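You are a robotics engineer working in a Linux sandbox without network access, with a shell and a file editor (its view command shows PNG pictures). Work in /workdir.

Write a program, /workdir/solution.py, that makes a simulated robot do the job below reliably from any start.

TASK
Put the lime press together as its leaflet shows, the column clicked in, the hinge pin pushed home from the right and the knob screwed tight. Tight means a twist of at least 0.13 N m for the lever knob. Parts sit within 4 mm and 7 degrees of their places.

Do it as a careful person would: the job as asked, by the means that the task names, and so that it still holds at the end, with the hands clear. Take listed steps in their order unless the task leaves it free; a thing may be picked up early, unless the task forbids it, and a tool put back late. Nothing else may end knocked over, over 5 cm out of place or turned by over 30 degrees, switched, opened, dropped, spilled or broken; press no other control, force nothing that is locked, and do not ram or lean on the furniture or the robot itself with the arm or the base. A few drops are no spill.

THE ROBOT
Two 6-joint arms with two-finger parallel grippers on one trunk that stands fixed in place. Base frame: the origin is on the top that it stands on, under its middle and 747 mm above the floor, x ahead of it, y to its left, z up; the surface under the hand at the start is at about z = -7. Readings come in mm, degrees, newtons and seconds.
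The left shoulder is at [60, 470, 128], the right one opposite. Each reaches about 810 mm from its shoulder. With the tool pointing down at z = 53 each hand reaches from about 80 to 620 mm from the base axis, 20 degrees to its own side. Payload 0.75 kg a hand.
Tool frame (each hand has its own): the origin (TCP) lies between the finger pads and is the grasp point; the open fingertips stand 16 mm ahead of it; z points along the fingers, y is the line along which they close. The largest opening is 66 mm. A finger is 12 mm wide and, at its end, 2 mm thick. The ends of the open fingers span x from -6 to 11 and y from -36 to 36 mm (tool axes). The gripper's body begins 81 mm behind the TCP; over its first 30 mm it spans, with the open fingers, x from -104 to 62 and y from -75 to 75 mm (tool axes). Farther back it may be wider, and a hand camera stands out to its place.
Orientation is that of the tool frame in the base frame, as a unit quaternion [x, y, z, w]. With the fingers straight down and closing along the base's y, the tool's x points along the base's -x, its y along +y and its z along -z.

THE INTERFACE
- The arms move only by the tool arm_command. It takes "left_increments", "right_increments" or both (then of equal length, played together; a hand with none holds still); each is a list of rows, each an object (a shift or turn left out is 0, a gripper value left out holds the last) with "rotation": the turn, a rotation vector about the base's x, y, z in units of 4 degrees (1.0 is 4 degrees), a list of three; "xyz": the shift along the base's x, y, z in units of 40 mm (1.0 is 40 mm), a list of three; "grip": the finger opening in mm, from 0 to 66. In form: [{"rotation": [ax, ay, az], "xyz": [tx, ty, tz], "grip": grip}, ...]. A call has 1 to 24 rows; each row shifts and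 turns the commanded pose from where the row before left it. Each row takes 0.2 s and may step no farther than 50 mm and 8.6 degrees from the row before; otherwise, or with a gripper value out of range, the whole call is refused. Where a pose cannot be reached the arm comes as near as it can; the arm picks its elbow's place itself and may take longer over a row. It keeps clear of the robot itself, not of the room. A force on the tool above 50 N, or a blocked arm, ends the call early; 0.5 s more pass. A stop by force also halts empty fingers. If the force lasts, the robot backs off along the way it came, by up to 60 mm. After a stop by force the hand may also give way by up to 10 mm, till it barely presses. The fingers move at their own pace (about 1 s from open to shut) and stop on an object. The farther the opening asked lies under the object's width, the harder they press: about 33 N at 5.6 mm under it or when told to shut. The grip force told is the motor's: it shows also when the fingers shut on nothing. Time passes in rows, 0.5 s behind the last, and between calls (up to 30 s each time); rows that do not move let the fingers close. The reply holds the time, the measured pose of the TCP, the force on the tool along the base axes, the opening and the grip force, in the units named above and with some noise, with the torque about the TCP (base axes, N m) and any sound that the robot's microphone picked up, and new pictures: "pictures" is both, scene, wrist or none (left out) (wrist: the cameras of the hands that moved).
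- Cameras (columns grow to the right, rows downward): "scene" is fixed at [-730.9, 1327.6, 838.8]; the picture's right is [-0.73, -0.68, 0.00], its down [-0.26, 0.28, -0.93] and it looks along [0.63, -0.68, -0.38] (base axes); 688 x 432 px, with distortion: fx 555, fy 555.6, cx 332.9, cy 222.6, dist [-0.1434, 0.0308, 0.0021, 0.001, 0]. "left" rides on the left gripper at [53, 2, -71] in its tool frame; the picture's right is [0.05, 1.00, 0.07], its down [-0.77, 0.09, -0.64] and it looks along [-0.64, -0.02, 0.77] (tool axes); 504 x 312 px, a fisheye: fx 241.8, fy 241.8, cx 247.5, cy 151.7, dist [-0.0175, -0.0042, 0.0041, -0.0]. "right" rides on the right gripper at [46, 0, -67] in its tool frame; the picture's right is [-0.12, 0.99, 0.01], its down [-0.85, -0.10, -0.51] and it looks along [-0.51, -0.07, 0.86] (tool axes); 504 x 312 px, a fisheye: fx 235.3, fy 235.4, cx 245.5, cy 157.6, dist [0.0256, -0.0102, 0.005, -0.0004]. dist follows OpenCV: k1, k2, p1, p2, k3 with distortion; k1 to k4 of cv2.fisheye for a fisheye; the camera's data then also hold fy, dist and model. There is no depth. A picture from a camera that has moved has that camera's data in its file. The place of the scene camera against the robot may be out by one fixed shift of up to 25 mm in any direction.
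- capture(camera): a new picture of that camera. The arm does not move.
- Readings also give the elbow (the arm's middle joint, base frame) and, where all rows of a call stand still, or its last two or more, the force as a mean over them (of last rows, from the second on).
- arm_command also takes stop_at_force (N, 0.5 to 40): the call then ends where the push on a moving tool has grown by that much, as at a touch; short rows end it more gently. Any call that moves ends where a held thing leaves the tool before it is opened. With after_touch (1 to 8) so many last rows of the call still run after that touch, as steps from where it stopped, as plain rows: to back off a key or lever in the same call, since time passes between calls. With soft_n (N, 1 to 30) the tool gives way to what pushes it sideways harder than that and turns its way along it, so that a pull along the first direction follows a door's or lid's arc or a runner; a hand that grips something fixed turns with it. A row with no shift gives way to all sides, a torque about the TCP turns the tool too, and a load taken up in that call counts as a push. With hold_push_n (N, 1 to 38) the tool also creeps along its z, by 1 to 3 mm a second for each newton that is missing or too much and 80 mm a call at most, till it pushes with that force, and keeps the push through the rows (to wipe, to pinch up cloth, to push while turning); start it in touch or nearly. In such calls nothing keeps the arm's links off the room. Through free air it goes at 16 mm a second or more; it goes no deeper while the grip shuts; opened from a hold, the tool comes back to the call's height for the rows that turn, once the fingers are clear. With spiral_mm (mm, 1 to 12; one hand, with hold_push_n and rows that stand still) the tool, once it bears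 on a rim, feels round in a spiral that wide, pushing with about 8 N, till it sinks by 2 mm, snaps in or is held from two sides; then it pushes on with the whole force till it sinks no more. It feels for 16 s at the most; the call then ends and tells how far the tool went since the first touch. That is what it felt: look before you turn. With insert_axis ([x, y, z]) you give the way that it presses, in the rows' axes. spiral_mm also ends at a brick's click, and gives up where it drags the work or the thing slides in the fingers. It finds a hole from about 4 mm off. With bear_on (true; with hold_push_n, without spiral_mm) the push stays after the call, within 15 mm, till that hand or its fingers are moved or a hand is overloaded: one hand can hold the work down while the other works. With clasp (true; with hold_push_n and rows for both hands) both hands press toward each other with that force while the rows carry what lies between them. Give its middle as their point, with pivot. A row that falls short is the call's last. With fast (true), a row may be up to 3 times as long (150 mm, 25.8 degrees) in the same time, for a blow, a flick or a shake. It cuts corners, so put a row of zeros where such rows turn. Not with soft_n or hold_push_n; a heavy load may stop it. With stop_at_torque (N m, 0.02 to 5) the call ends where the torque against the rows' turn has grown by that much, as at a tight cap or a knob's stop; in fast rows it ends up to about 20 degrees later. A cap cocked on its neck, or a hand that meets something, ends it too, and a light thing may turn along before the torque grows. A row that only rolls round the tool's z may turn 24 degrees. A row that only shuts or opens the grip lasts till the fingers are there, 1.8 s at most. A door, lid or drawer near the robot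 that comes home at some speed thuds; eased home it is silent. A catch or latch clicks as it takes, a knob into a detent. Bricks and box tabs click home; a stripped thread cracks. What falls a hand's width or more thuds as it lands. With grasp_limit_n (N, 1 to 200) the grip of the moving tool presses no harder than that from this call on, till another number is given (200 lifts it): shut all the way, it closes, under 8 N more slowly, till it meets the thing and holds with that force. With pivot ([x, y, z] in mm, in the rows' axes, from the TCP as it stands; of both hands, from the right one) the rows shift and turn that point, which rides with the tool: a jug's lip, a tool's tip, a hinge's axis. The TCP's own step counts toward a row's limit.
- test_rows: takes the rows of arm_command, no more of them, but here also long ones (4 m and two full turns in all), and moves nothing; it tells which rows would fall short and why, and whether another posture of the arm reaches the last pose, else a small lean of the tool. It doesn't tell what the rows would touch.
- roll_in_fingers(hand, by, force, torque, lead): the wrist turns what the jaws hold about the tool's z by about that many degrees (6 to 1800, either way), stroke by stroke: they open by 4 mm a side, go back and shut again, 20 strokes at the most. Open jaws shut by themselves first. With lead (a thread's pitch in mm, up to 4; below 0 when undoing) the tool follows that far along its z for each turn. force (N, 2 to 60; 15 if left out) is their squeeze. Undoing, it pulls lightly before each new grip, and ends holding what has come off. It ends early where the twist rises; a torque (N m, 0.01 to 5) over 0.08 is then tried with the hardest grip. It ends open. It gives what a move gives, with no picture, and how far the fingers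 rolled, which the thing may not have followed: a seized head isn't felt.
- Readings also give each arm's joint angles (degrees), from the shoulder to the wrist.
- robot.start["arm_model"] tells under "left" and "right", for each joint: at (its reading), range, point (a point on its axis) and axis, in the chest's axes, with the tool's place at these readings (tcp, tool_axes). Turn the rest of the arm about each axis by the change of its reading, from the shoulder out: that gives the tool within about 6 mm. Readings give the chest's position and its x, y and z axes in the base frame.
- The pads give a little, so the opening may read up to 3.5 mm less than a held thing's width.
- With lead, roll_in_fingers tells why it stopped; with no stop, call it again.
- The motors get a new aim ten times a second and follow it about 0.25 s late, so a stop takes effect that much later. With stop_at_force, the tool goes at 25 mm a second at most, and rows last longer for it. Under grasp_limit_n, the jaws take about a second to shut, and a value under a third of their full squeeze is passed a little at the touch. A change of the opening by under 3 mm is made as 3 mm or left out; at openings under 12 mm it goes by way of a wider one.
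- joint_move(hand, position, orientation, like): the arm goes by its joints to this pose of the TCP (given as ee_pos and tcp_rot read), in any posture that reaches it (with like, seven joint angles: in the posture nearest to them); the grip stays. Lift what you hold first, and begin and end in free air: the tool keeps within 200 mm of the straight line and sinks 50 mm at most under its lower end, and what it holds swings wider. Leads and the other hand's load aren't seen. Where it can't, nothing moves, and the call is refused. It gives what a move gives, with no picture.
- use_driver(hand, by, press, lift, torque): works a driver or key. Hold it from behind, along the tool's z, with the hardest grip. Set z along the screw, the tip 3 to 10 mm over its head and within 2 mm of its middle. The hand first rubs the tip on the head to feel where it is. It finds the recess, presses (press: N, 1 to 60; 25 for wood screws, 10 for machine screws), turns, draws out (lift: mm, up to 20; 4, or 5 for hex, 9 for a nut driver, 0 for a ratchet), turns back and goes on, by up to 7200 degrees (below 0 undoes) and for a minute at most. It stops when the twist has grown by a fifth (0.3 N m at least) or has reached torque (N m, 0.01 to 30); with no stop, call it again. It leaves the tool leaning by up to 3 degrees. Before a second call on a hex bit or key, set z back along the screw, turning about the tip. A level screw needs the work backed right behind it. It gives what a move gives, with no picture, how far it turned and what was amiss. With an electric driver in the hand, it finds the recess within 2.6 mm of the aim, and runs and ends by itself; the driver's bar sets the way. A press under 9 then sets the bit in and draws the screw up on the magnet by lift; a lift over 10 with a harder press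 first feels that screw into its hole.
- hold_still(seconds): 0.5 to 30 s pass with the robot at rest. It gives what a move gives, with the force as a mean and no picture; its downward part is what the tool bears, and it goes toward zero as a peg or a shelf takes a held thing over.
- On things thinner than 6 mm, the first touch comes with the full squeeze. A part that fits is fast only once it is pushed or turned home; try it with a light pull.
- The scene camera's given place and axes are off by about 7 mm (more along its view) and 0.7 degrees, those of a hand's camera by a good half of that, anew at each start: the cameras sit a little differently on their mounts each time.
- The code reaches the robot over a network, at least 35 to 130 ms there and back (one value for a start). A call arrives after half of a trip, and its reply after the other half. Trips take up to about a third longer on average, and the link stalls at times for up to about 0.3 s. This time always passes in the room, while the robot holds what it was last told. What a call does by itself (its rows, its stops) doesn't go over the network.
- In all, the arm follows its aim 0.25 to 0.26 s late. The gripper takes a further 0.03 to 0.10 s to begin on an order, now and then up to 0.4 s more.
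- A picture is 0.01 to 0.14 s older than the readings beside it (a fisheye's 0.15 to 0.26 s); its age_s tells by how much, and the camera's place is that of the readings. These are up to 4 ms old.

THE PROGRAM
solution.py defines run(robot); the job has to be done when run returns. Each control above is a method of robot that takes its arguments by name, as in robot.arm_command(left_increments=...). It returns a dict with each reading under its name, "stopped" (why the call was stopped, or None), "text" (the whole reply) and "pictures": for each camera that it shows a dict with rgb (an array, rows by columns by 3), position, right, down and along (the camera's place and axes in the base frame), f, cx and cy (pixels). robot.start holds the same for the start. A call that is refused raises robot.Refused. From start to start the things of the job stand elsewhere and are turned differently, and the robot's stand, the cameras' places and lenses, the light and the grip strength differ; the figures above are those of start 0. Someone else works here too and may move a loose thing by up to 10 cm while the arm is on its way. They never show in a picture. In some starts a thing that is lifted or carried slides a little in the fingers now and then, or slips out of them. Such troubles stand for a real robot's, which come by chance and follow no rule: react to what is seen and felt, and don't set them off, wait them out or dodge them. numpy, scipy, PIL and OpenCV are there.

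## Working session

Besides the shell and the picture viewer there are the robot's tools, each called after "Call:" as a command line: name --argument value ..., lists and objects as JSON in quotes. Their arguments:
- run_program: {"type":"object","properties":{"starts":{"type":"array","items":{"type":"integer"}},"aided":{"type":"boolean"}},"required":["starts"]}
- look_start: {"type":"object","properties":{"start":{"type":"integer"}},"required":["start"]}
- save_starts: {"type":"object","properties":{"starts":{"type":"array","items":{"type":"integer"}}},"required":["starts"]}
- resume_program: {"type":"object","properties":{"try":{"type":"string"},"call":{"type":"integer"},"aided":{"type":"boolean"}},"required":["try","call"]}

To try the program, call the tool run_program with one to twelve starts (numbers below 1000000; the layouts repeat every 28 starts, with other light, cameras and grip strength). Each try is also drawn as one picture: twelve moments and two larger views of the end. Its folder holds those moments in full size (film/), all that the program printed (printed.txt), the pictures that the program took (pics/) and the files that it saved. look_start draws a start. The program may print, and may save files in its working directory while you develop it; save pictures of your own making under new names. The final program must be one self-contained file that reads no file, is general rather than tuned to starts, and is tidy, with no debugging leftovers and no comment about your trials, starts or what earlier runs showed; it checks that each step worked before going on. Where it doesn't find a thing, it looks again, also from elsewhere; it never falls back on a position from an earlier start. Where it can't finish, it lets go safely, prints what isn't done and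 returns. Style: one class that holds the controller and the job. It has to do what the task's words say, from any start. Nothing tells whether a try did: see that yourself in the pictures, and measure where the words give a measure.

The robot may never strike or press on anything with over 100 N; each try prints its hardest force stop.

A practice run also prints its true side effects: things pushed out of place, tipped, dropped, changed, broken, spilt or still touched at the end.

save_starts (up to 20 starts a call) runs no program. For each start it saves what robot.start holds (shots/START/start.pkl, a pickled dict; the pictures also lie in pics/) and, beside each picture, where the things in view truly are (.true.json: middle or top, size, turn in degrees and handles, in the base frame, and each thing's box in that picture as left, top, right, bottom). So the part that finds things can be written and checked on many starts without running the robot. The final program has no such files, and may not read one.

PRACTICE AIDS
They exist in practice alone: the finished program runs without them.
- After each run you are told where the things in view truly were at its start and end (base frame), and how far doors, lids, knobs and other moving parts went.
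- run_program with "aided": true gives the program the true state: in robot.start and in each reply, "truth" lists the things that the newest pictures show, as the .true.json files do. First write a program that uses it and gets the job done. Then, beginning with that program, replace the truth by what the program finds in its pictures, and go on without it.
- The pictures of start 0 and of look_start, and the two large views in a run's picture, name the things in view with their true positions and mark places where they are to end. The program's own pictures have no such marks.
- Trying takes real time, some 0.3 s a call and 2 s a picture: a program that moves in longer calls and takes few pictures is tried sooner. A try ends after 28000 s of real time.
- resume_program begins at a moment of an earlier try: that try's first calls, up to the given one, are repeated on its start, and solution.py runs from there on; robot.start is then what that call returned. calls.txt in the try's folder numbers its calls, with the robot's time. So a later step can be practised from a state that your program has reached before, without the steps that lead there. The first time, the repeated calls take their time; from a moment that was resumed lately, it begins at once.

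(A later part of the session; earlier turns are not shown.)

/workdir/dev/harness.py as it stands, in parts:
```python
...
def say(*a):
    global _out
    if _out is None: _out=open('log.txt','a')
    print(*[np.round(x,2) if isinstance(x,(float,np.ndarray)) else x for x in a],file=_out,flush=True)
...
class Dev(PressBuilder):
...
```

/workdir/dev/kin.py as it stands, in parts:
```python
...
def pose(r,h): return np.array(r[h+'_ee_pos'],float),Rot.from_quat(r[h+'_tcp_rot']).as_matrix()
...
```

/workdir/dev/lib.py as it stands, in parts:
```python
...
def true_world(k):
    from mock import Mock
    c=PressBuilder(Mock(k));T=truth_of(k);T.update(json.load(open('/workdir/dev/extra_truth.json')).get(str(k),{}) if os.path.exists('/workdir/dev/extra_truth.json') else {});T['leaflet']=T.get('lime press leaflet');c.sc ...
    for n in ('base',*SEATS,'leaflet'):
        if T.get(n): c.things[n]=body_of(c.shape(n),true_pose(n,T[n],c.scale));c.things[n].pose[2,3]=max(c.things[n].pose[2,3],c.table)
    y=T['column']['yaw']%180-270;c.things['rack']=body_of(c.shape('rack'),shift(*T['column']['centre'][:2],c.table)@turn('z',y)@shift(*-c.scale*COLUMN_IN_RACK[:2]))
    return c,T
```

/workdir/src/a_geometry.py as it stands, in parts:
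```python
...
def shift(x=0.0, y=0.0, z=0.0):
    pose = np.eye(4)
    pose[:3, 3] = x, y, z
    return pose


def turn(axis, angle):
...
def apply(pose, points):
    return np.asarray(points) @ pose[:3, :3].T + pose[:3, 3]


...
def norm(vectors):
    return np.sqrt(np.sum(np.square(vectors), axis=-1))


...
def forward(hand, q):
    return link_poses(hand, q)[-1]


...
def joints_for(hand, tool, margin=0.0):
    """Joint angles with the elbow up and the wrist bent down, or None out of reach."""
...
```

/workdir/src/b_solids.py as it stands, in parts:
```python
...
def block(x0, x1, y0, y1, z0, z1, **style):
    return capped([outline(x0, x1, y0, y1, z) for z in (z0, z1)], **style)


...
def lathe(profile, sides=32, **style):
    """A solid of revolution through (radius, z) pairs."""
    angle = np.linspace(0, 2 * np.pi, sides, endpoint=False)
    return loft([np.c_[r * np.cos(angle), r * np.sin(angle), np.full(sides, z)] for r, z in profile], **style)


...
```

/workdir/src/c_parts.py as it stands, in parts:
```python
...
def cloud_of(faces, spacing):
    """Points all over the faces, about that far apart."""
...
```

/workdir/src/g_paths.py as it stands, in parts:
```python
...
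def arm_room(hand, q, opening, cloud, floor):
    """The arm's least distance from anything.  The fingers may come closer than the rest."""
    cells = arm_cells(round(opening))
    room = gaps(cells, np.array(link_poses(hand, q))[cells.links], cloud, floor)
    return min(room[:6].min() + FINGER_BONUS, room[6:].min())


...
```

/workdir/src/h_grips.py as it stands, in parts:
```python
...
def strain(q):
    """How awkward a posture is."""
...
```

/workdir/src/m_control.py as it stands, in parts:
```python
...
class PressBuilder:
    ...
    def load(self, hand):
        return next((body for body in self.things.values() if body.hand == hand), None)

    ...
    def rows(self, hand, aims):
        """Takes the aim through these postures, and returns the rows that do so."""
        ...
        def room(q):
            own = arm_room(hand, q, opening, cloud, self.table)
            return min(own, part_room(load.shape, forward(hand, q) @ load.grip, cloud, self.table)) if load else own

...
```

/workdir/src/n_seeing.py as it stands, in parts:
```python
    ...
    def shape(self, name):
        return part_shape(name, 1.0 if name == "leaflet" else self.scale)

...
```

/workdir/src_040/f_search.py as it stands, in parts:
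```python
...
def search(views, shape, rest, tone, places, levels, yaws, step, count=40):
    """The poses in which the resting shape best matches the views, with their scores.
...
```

View /tmp/a.png

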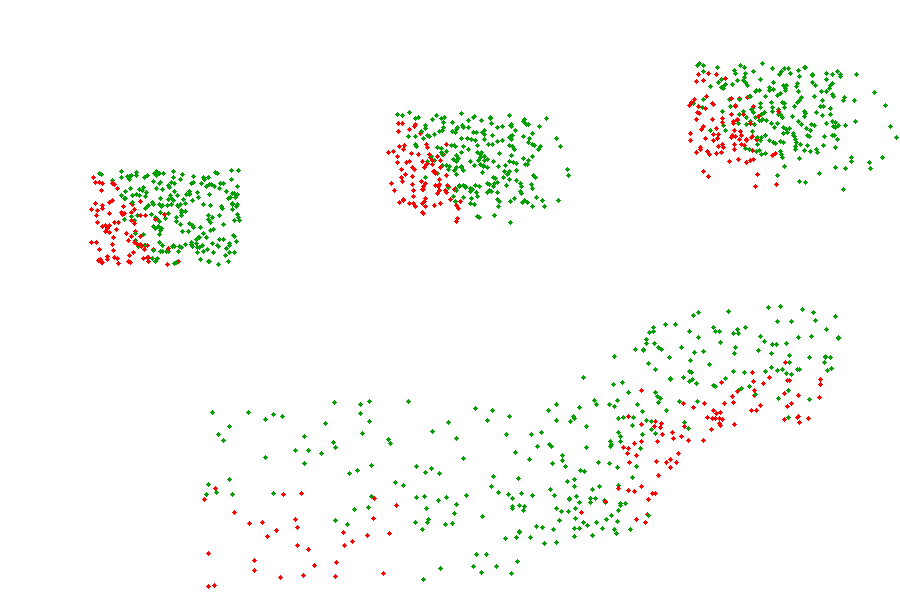

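```bash
cd /workdir/dev && cat > t15.py <<'E'
from harness import *
import re
O=pickle.load(open(glob.glob('../runs/043*/self.pkl')[0],'rb'))[:300];h='right'
bad=np.array([bool(re.search(r'short: row [\d, ]*20',t)) for q,t in O]);T=np.array([forward(h,q) for q,t in O])
pts=np.array([(x,y,z,1.) for x in range(-120,81,20) for y in range(0,91,15) for z in range(-160,21,15)])
W=np.stack([np.einsum('nij,pj->pni',T,pts*s)[...,:3] for s in ((1,1,1,1),(1,-1,1,1))])-[60,-470,0]
prims=[(hx,hy,z,cx) for hx in (0,40,70,100) for hy in (0,40,70,100) for z in (0,20,50,80,130) for cx in (-20,0,20)]
def dist(p): return norm(np.maximum(np.abs(W-[p[3],0,0])-p[:3],0)).min(0)
cov=[];
for p in prims:
    d=dist(p);th=np.sort(d[:,~bad],1)[:,1];cov.append((d[:,bad]<th[:,None],th))
left=np.ones(bad.sum(),bool)
for it in range(5):
    sc=np.array([(c&left).sum(1) for c,_ in cov]);i,j=np.unravel_index(sc.argmax(),sc.shape);print(prims[i],pts[j],cov[i][1][j].round(),sc.max(),left.sum());left&=~cov[i][0][j]
for nm,sol in [(f'cyl{R},{H}',lathe([(0,0),(R,0),(R,H),(0,H)],24)) for R in (75,90,105,120) for H in (40,70,100,130,160)]+[(f'box{R},{H}',block(-R,R,-R,R,0,H)) for R in (60,75,90,105) for H in (20,40,70,100)]:
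    F=np.ascontiguousarray((cloud_of(sol.faces,10)+[60,-470,0]).T);room=np.array([arm_room(h,q,50,F,-100) for q,t in O]);th=np.sort(room[bad])[-2]
    if th<40: print(nm,round(th),(room[~bad]<th).sum(),end=' | ')
E
python t15.py
```

```text
(70, 40, 50, -20) [  0.  15. -40.   1.] 104.0 72 85
(0, 0, 0, 0) [  0.   0. -70.   1.] 194.0 5 13
(0, 0, 20, 0) [-20.  45.  20.   1.] 105.0 5 8
(40, 0, 0, -20) [60. 75. 20.  1.] 79.0 2 3
(0, 0, 0, 0) [ 0.  0. 20.  1.] 148.0 1 1
cyl75,100 27 206 | cyl75,130 -2 211 | cyl75,160 -24 207 | cyl90,70 33 37 | cyl90,100 20 144 | cyl90,130 -2 211 | cyl90,160 -24 205 | cyl105,70 22 23 | cyl105,100 13 64 | cyl105,130 -3 207 | cyl105,160 -24 204 | cyl120,70 18 29 | cyl120,100 7 45 | cyl120,130 -3 192 | cyl120,160 -24 207 | box60,100 25 196 | box75,70 38 41 | box75,100 25 193 | box90,70 28 36 | box90,100 18 133 | box105,70 19 36 | box105,100 10 53 | 
```

```bash
cd /workdir/dev && cat > t15.py <<'E'
from harness import *
import re
O=pickle.load(open(glob.glob('../runs/043*/self.pkl')[0],'rb'))[:300];h='right'
bad=np.array([bool(re.search(r'short: row [\d, ]*20',t)) for q,t in O]);T=np.array([forward(h,q) for q,t in O])
for back,c in ((40,(60,-470,0)),(50,(60,-470,0)),(50,(50,-470,20)),(45,(60,-470,20))):
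    d=norm(T[:,:3,3]-back*T[:,:3,2]-c);print(back,c,[(lo,int(bad[(d>=lo)&(d<lo+6)].sum()),int(((d>=lo)&(d<lo+6)).sum())) for lo in range(156,210,6)])
E
python t15.py
```

```text
40 (60, -470, 0) [(156, 12, 12), (162, 7, 7), (168, 6, 7), (174, 11, 13), (180, 18, 24), (186, 9, 21), (192, 2, 18), (198, 0, 18), (204, 0, 9)]
50 (60, -470, 0) [(156, 11, 11), (162, 9, 9), (168, 6, 6), (174, 7, 8), (180, 14, 16), (186, 16, 25), (192, 6, 15), (198, 2, 23), (204, 1, 15)]
50 (50, -470, 20) [(156, 6, 6), (162, 12, 12), (168, 6, 8), (174, 10, 14), (180, 16, 23), (186, 9, 18), (192, 5, 24), (198, 1, 9), (204, 0, 17)]
45 (60, -470, 20) [(156, 6, 6), (162, 5, 6), (168, 14, 17), (174, 15, 24), (180, 8, 17), (186, 2, 18), (192, 0, 19), (198, 0, 11), (204, 0, 11)]
```

```bash
cd /workdir/dev && cat > t15.py <<'E'
from harness import *
import re
from scipy.optimize import minimize
O=pickle.load(open(glob.glob('../runs/043*/self.pkl')[0],'rb'))[:300];h='right'
bad=np.array([bool(re.search(r'short: row [\d, ]*20',t)) for q,t in O]);T=np.array([forward(h,q) for q,t in O])
def D(p): return norm(np.maximum(np.abs(T[:,:3,3]-p[0]*T[:,:3,2]+p[5]*T[:,:3,0]-[0,-470,0])-p[1:4],0))-p[4]
best=min((minimize(lambda p:np.logaddexp(0,np.where(bad,1,-1)*D(p)/3).sum(),np.array([40,110,40,50,110,0.])+np.random.default_rng(i).normal(0,12,6),method='Nelder-Mead',options=dict(maxiter=4000)) for i in range(8)),key=lambda r:r.fun)
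print(best.x,best.fun);d=D(best.x);print([(lo,int(bad[(d>=lo)&(d<lo+4)].sum()),int(((d>=lo)&(d<lo+4)).sum())) for lo in range(-20,28,4)])
E
python t15.py
```

```text
[ 33.59  81.64  15.27   7.91 160.93   3.83] 41.53679659303887
[(-20, 6, 7), (-16, 6, 6), (-12, 6, 6), (-8, 11, 14), (-4, 9, 13), (0, 5, 11), (4, 1, 15), (8, 2, 16), (12, 0, 9), (16, 0, 6), (20, 0, 9), (24, 0, 7)]
```

```bash
cd /workdir/dev && cat > ../solution.py <<'E'
import sys; sys.path.insert(0,'/workdir/dev')
from harness import *
def run(robot):
    c=Dev(robot,'/workdir/runs/041_start34/state_survey.pkl');out=[];h='right';b=c.things['spring']
    for z in (31,39):
      for tilt in (-50,-40,-30,-15,0,15,30,40,50,60):
        s=''
        for way in range(0,360,15):
            T=shift(*b.pose[:3,3])@shift(z=z*c.scale)@turn('z',way)@turn('y',-tilt)@DOWN@shift(*-PAD);q=joints_for(h,T,4)
            if strain(q)>20: s+=' ';continue
            aim=c.aim[h].copy();rows=c.rows(h,list(np.linspace(aim,q,21)[1:]));c.aim[h]=aim
            t=robot.test_rows(right_increments=rows)['text'];s+='o' if 'every' in t else 'x';out.append((q,t))
        say(f'{z} {tilt:3d} |{s}|')
    pickle.dump(out,open('self.pkl','wb'))
E
python - <<'E'
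from harness import *
for k in range(28):
    c,T=true_world(k)
    for n in SEATS:
        if n in c.things:
            b=c.things[n];r=norm(apply(b.pose,b.shape.core)[:2]-[60,-470])
            if r<195: print(k,n,round(r),end='; ')
E
```

```text
3 cup 190; 3 cone 171; 4 cone 192; 5 cone 156; 6 spring 138; 10 cup 187; 10 spring 160; 15 head 163; 22 cone 187; 25 head 156; 26 cone 150; 
```

Call:
resume_program --try "041_start34" --call 54 --aided true

```text
start 34: the program ran to its end; ended at 110 s after 345 calls; force stops 0; side effects: none; picture: runs/044_start34/film.png
truly, at the start (base frame, mm): lime press base middle [344.0, -84.0, 35.0], turned -85.0 degrees; steel juice cup middle [193.0, -68.0, 17.0], turned 150.0 degrees; funnel holder middle [272.0, -248.0, 5.0], turned -93.0 degrees; press funnel middle [549.0, 165.0, 11.0], turned 99.0 degrees; strainer cone middle [10.0, -181.0, 10.0], turned -119.0 degrees; return spring middle [195.0, -443.0, 14.0], turned 80.0 degrees; press head middle [335.0, -363.0, 8.0], turned -87.0 degrees; press lever middle [393.0, 144.0, 26.0], turned 68.0 degrees; hinge pin middle [459.0, 215.0, 4.0], turned 87.0 degrees; press column middle [489.0, 165.0, 85.0], turned 70.0 degrees; lever knob middle [239.0, 48.0, 7.0], turned -89.0 degrees; press parts rack middle [409.0, 151.0, 12.0], turned -110.0 degrees; lime press leaflet middle [561.0, -326.0, 125.0], turned -91.0 degrees; green clay cup middle [341.0, 409.0, 19.0], turned -128.0 degrees
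truly, at the end (base frame, mm): lime press base middle [344.0, -84.0, 35.0], turned -85.0 degrees; steel juice cup middle [193.0, -68.0, 17.0], turned 150.0 degrees; funnel holder middle [272.0, -248.0, 5.0], turned -93.0 degrees; press funnel middle [549.0, 165.0, 11.0], turned 99.0 degrees; strainer cone middle [10.0, -181.0, 10.0], turned -119.0 degrees; return spring middle [195.0, -443.0, 14.0], turned 80.0 degrees; press head middle [335.0, -363.0, 8.0], turned -87.0 degrees; press lever middle [393.0, 144.0, 26.0], turned 68.0 degrees; hinge pin middle [459.0, 215.0, 4.0], turned 87.0 degrees; press column middle [489.0, 165.0, 85.0], turned 70.0 degrees; lever knob middle [239.0, 48.0, 7.0], turned -89.0 degrees; green clay cup middle [341.0, 409.0, 19.0], turned -128.0 degrees; yellow clay cup middle [287.0, 520.0, 19.0], turned -100.0 degrees; blue clay cup middle [366.0, 493.0, 19.0], turned -119.0 degrees; lime press leaflet middle [561.0, -326.0, 125.0], turned -91.0 degrees; press parts rack middle [409.0, 151.0, 12.0], turned -110.0 degrees
```

```bash
cat /workdir/runs/044*/log.txt
```

```text
31 -50 |oooxxxxxxxx     xxxxxxoo|
31 -40 |oooxxxxxxx      xxxxxxoo|
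31 -30 |oooxxxxxxx      xxxxxxoo|
31 -15 |oooxxxxxxxx     xxxxxxxo|
31   0 |ooxxxxxxxxxxx xxxxxxxxxx|
31  15 |   xxxxxxxxx  oxxxxxxxx |
31  30 |    xxxxxxxo   xxxxxxx  |
31  40 |    xxxxxxo    oxxxxxx  |
31  50 |    xxxxxxo     xxxxxxx |
31  60 |    xxxxxx      xxxxxxx |
39 -50 |oooxxxxxxxx     xxxxxxoo|
39 -40 |oooxxxxxxx      xxxxxxoo|
39 -30 |oooxxxxxxx      xxxxxxoo|
39 -15 |oooxxxxxxxx     xxxxxxxo|
39   0 |ooxxxxxxxxxxx xxxxxxxxxx|
39  15 |   xxxxxxxxx  oxxxxxxxx |
39  30 |    xxxxxxxo   xxxxxxx  |
39  40 |    xxxxxxo    xxxxxxx  |
39  50 |    xxxxxxo    xxxxxxxx |
39  60 |   xxxxxxxo     xxxxxxx |
```

```bash
cd /workdir/dev && cat > t15.py <<'E'
from harness import *
import re
from scipy.optimize import minimize
O=pickle.load(open(glob.glob('../runs/043*/self.pkl')[0],'rb'))[:300]+pickle.load(open(glob.glob('../runs/044*/self.pkl')[0],'rb'));h='right'
bad=np.array([bool(re.search(r'short: row [\d, ]*20',t)) for q,t in O]);T=np.array([forward(h,q) for q,t in O])
def P(x,y,z): return np.array([T[:,:3,3]+T[:,:3,:3]@[x,s*y,z]-[60,-470,0] for s in (-1,-.5,0,.5,1)])
M={'sph':(lambda p:norm(P(*p[:3])-[p[5],0,p[3]]).min(0)-p[4],[0,50,-50,30,140,0]),
'box':(lambda p:norm(np.maximum(np.abs(P(*p[:3]))-p[3:6],0)).min(0)-p[6],[0,50,-50,60,60,50,80]),
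'cyl':(lambda p:np.hypot(np.maximum(norm(P(*p[:3])[...,:2])-p[3],0),np.maximum(P(*p[:3])[...,2]-p[4],0)).min(0)-p[5],[0,50,-50,60,60,80])}
for nm,(D,p0) in M.items():
    best=min((minimize(lambda p:np.logaddexp(0,np.where(bad,1,-1)*D(p)/2).sum(),np.array(p0)+np.random.default_rng(i).normal(0,15,len(p0)),method='Nelder-Mead',options=dict(maxiter=2500)) for i in range(6)),key=lambda r:r.fun)
    print(nm,best.x,best.fun);d=D(best.x);print([(lo,int(bad[(d>=lo)&(d<lo+4)].sum()),int(((d>=lo)&(d<lo+4)).sum())) for lo in range(-16,24,4)],np.sort(d[300:][~bad[300:]])[::4],np.sort(d[300:][bad[300:]])[-4:])
E
python t15.py
```

```text
sph [  0.59  34.47 -27.47  13.06 151.58  -1.34] 123.78491696804039
[(-16, 25, 25), (-12, 33, 33), (-8, 26, 28), (-4, 19, 34), (0, 7, 25), (4, 5, 17), (8, 0, 25), (12, 2, 18), (16, 0, 8), (20, 0, 10)] [-46.95  -2.69  -1.44   0.26   1.24   2.54   4.27   8.03  10.28  12.54  15.42  17.56  20.31  24.39] [5.13 5.66 6.29 7.69]
box [  0.71  34.19 -28.72  21.93  22.82  31.05 121.33] 107.7717451269099
[(-16, 16, 16), (-12, 37, 37), (-8, 23, 24), (-4, 13, 26), (0, 8, 29), (4, 5, 27), (8, 0, 15), (12, 1, 16), (16, 0, 10), (20, 0, 11)] [-49.38  -2.24  -0.09   0.45   2.67   4.53   6.78   7.82  10.05  13.67  15.59  19.02  22.85  26.66] [1.67 3.11 3.13 4.6 ]
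cyl [  0.71  35.71 -26.97  20.82  27.   125.72] 123.68957614847011
[(-16, 27, 27), (-12, 31, 31), (-8, 25, 28), (-4, 16, 32), (0, 9, 24), (4, 5, 19), (8, 2, 27), (12, 0, 13), (16, 0, 9), (20, 0, 12)] [-47.16  -2.8   -1.32  -0.08   1.13   2.48   4.17   8.46  10.28  13.28  15.77  18.    21.42  25.1 ] [5.08 6.36 6.43 7.93]
```

```bash
cd /workdir && wc -l src/*.py && cat src/m_control.py
```

```text
   206 src/a_geometry.py
   137 src/b_solids.py
   192 src/c_parts.py
   132 src/d_fit.py
   138 src/e_calibrate.py
   127 src/f_search.py
   153 src/g_paths.py
    75 src/h_grips.py
   194 src/m_control.py
   130 src/n_seeing.py
   137 src/o_planning.py
   468 src/p_handling.py
   153 src/q_job.py
  2242 total


# ---------------------------------------------------------------- the controller and the job

OPEN = 66.0
# The share of a shape's edges that has to be borne out from afar, from close by, and to leave no doubt.
SURE, CLEAR, PLAINLY = 0.35, 0.4, 0.6
LIFT = 40.0
TIGHT = 0.13
ATTEMPTS = 6
# The cost of putting a part down once more; it is high for those that tip easily.
DETOUR = {**dict.fromkeys(SEATS, 4.0), "column": 30.0, "funnel": 12.0, "lever": 10.0, "pin": 6.0}
# By how much a fit may shift and turn a thing.
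IN_HAND, AT_REST, IN_SEAT = (1.5, 0.25, 1.5, 0.2, 3, 0.2), (3, 3, 1, 1, 1, 3), (1, 1, 1.5, 1, 1, 1)
ON_TABLE, IN_PLAY = (3, 3, 1, 0.1, 0.1, 1.5), (1.5, 1.5, 1, 0.4, 0.4, 0.5)
PECKS = ((0, 0), (0, 0), (0.8, 0), (-0.8, 0), (0, 1), (0, -1), (1.2, 1.2), (-1.2, -1.2))
JOINT_PLAY = np.array([0.12, 0.75, 0.3, 0.15, 0.25, 0.15])
# In N m for a degree.
JOINT_STIFFNESS = np.array([0.8, 5, 4.2, 0.9, 0.75, 0.18])
JOINT_SAG = np.array([0, 0.5, 0, 0, 0.4, 0])
PARKED = {"left": np.array([-15.0, -35, 100, 0, 90, 0]), "right": np.array([10.0, -35, 100, 0, 90, 0])}
SURVEY = {
    "left": [(-10, 15, 55, 0, 115, 65), (-70, 15, 75, 45, 75, 105), (-70, -5, 95, 40, 65, 110),
             (-80, -15, 95, 25, 110, 25), (-70, 0, 85, -15, 90, -95), (-25, 5, 75, -30, 100, -75),
             (-15, -25, 110, -50, 85, -115)],
    "right": [(60, 5, 70, 5, 115, 25), (35, 15, 75, 50, 55, 100), (5, -25, 110, 35, 105, 75),
              (70, -45, 115, 15, 100, 90), (45, -35, 115, -10, 115, 20), (0, -20, 95, -10, 110, -105),
              (40, -15, 105, -20, 60, -120), (70, 5, 70, -25, 85, -120)]}


class PressBuilder:
    """Drives the robot through the job.  A step that can't go on raises RuntimeError."""

    def __init__(self, robot):
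        self.robot, self.reply, self.clicked = robot, robot.start, False
        self.aim = {hand: read_joints(self.reply, hand) for hand in HANDS}
        self.slack = {hand: np.zeros(6) for hand in HANDS}
        self.lead = {hand: np.zeros(6) for hand in HANDS}
        self.mount = {hand: inverse(read_tool(self.reply, hand)) @ camera_pose(self.reply["pictures"][hand])
                      for hand in HANDS}
        self.errors = np.zeros(24)
        self.table, self.scale = 190.0, 1.0
        self.things, self.clutter, self.done = {}, np.zeros((0, 3)), ["base"]
        self.failed_grips = []

    # ------------------------------------------------------------ readings

    def joints(self, hand):
        return read_joints(self.reply, hand) + self.errors[ERROR_SLOT[hand]][:6]

    def tool(self, hand):
        return forward(hand, self.joints(hand))

    def opening(self, hand):
        return self.reply[hand + "_opening"]

    def load(self, hand):
        return next((body for body in self.things.values() if body.hand == hand), None)

    def obstacles(self, hand=None, without=()):
        """Points on everything in the way; with a hand, its load is left out and the other arm is included."""
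        clouds = [apply(body.pose, body.shape.cloud) for name, body in self.things.items()
                  if name not in without and (hand is None or body.hand != hand)]
        if hand:
            clouds.append(arm_cloud(OTHER[hand], self.joints(OTHER[hand])))
        return np.ascontiguousarray(np.concatenate([fixture_cloud(), self.clutter, *clouds]).T)

    # ------------------------------------------------------------ moving

    def take_reply(self, reply):
        self.reply, sound = reply, str(reply.get("heard"))
        self.clicked = "snap" in sound or "click" in sound or (self.clicked and "pop" not in sound)
        for name, body in self.things.items():
            if body.hand:
                body.pose = self.tool(body.hand) @ body.grip
                if self.opening(body.hand) < 0.85 * body.pinch.width - 4:
                    self.aim[body.hand], body.hand = read_joints(reply, body.hand), None
                    raise RuntimeError(f"the {name} has slipped out of the fingers")

    def command(self, hand, aims, grip=None, others=None, **options):
        """Aims the arm at these postures, one in each row, and the other arm at the others.

        Returns why it stopped early, or None.
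        """
        paths = {hand: aims, OTHER[hand]: others} if others else {hand: aims}
        for first in range(0, len(aims), 24):
            rows = {arm + "_increments": self.rows(arm, path[first:first + 24]) for arm, path in paths.items()}
            if grip is not None and not first:
                rows[hand + "_increments"][0]["grip"] = float(np.clip(grip, 0, OPEN))
            self.take_reply(self.robot.arm_command(**rows, **options))
            if self.reply["stopped"]:
                self.aim.update({arm: read_joints(self.reply, arm) for arm in paths})
                return self.reply["stopped"]
        return None

    def rows(self, hand, aims):
        """Takes the aim through these postures, and returns the rows that do so."""
        rows = []
        for aim in aims:
            step = step_between(forward(hand, self.aim[hand]), forward(hand, aim))
            rows.append({"xyz": (step[:3] / 40).tolist(), "rotation": (step[3:] / 4).tolist()})
            self.slack[hand] = np.clip(self.slack[hand] + aim - self.aim[hand], -JOINT_PLAY, JOINT_PLAY)
            self.aim[hand] = aim
        return rows

    def travel(self, hand, goal, grip=None):
        """Takes the arm to a posture on a path that keeps clear of everything."""
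        if goal is None:
            raise RuntimeError(f"the {hand} arm can't reach its place")
        if joint_distance(self.joints(hand), goal) < 15 and grip is None:
            return
        cloud, load = self.obstacles(hand), self.load(hand)
        opening = max(self.opening(hand), grip or 0)

        def room(q):
            own = arm_room(hand, q, opening, cloud, self.table)
            return min(own, part_room(load.shape, forward(hand, q) @ load.grip, cloud, self.table)) if load else own

        start = self.joints(hand)
        route = find_route(hand, start, goal, room, 26) or find_route(hand, start, goal, room, 14)
        if not route:
            raise RuntimeError(f"the {hand} arm has no free path")
        aims = [q - self.errors[ERROR_SLOT[hand]][:6] - JOINT_SAG for q in route]
        aims[0] = self.aim[hand] = np.clip(self.aim[hand], aims[0] - JOINT_PLAY - 0.6, aims[0] + JOINT_PLAY + 0.6)
        stopped = self.command(hand, paced(hand, aims, 36 if load else 47) + aims[-1:], grip)
        if stopped:
            raise RuntimeError(f"the {hand} arm was stopped: {stopped}")
        self.note_lead(hand)

    def nudge(self, hand, tool, pace=10.0, press=0.0):
        """Shifts the aim by as much as the tool lies off this pose, and by the press, taking up the joints' play."""
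        posture = joints_for(hand, tool)
        if posture is None:
            raise RuntimeError(f"the {hand} arm can't reach its place")
        change = posture - self.joints(hand) + press
        take_up = (np.sign(change) * JOINT_PLAY - self.slack[hand]) * np.minimum(np.abs(change) / 0.15, 0.8)
        start = self.aim[hand] + take_up
        return self.command(hand, paced(hand, [start, start + change], pace))

    def pressing(self, hand, force, point):
        """The change of aim that makes the soft arm press with this force at the point."""
        wrench = np.r_[np.degrees(force), np.cross(point - self.tool(hand)[:3, 3], force)] / 1000
        return wrench @ jacobian(hand, self.joints(hand)) / JOINT_STIFFNESS

    def glide(self, hand, goal):
        """Moves the tool straight to near the goal."""
        here = self.tool(hand)
        step = step_between(here, goal)
        for share in np.linspace(0, 1, int(2 + norm(step[:3]) / 50))[1:]:
            if self.nudge(hand, stepped(here, share * step), 14):
                raise RuntimeError(f"the {hand} arm was stopped: {self.reply['stopped']}")

    def advance(self, hand, goal, way, point=None, step=3.0, patience=6.0, steer=1.0):
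        """Feeds the tool along the way to the goal, and steers the point that it carries onto its line.

        Gives up when the aim has run ahead by the patience, in mm.  Returns how far short of the goal it ended.
        """
        offset = np.eye(4) if point is None else shift(*apply(inverse(self.tool(hand)), point))
        lag = 0.0
        while True:
            here = self.tool(hand) @ offset
            miss = step_between(here, goal @ offset)
            left = miss[:3] @ way
            if left < 1 or lag > patience or (lag and -way @ self.reply[hand + "_force"] > 15):
                return left
            ahead, aside = min(step, 0.7 * left + 0.4), miss[:3] - left * way
            wish = np.r_[ahead * way + steer * aside * np.clip(norm(aside), 0.5, 0.9),
                         miss[3:] * np.clip(norm(miss[3:]), 0.6, 0.9)]
            if self.nudge(hand, stepped(here, wish) @ inverse(offset)):
                return left
            went = ((self.tool(hand) @ offset)[:3, 3] - here[:3, 3]) @ way
            lag = max(lag + ahead - 1.6 * max(went, 0), 0.0)

    def feel_round(self, hand, way):
        """Lets the tool seek a hole in a spiral."""
        if not self.command(hand, [self.aim[hand]] * 2, hold_push_n=3, spiral_mm=3, insert_axis=way.tolist()):
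            self.aim[hand] = read_joints(self.reply, hand) + self.lead[hand]
        self.relax(hand)

    def relax(self, hand):
        """Takes the aim back to where the arm is, so that it no longer presses on anything."""
        self.command(hand, paced(hand, [self.aim[hand], read_joints(self.reply, hand) + self.lead[hand]], 12))
        self.slack[hand] = np.zeros(6)

    def note_lead(self, hand):
        """Notes how far the aim leads the arm while that touches nothing."""
        self.lead[hand] = self.aim[hand] - self.slack[hand] - read_joints(self.reply, hand)

    def wait(self, seconds):
        self.take_reply(self.robot.hold_still(seconds=seconds))

    def set_grip(self, hand, opening, **options):
        self.command(hand, [self.aim[hand]] * 3, opening, **options)
```

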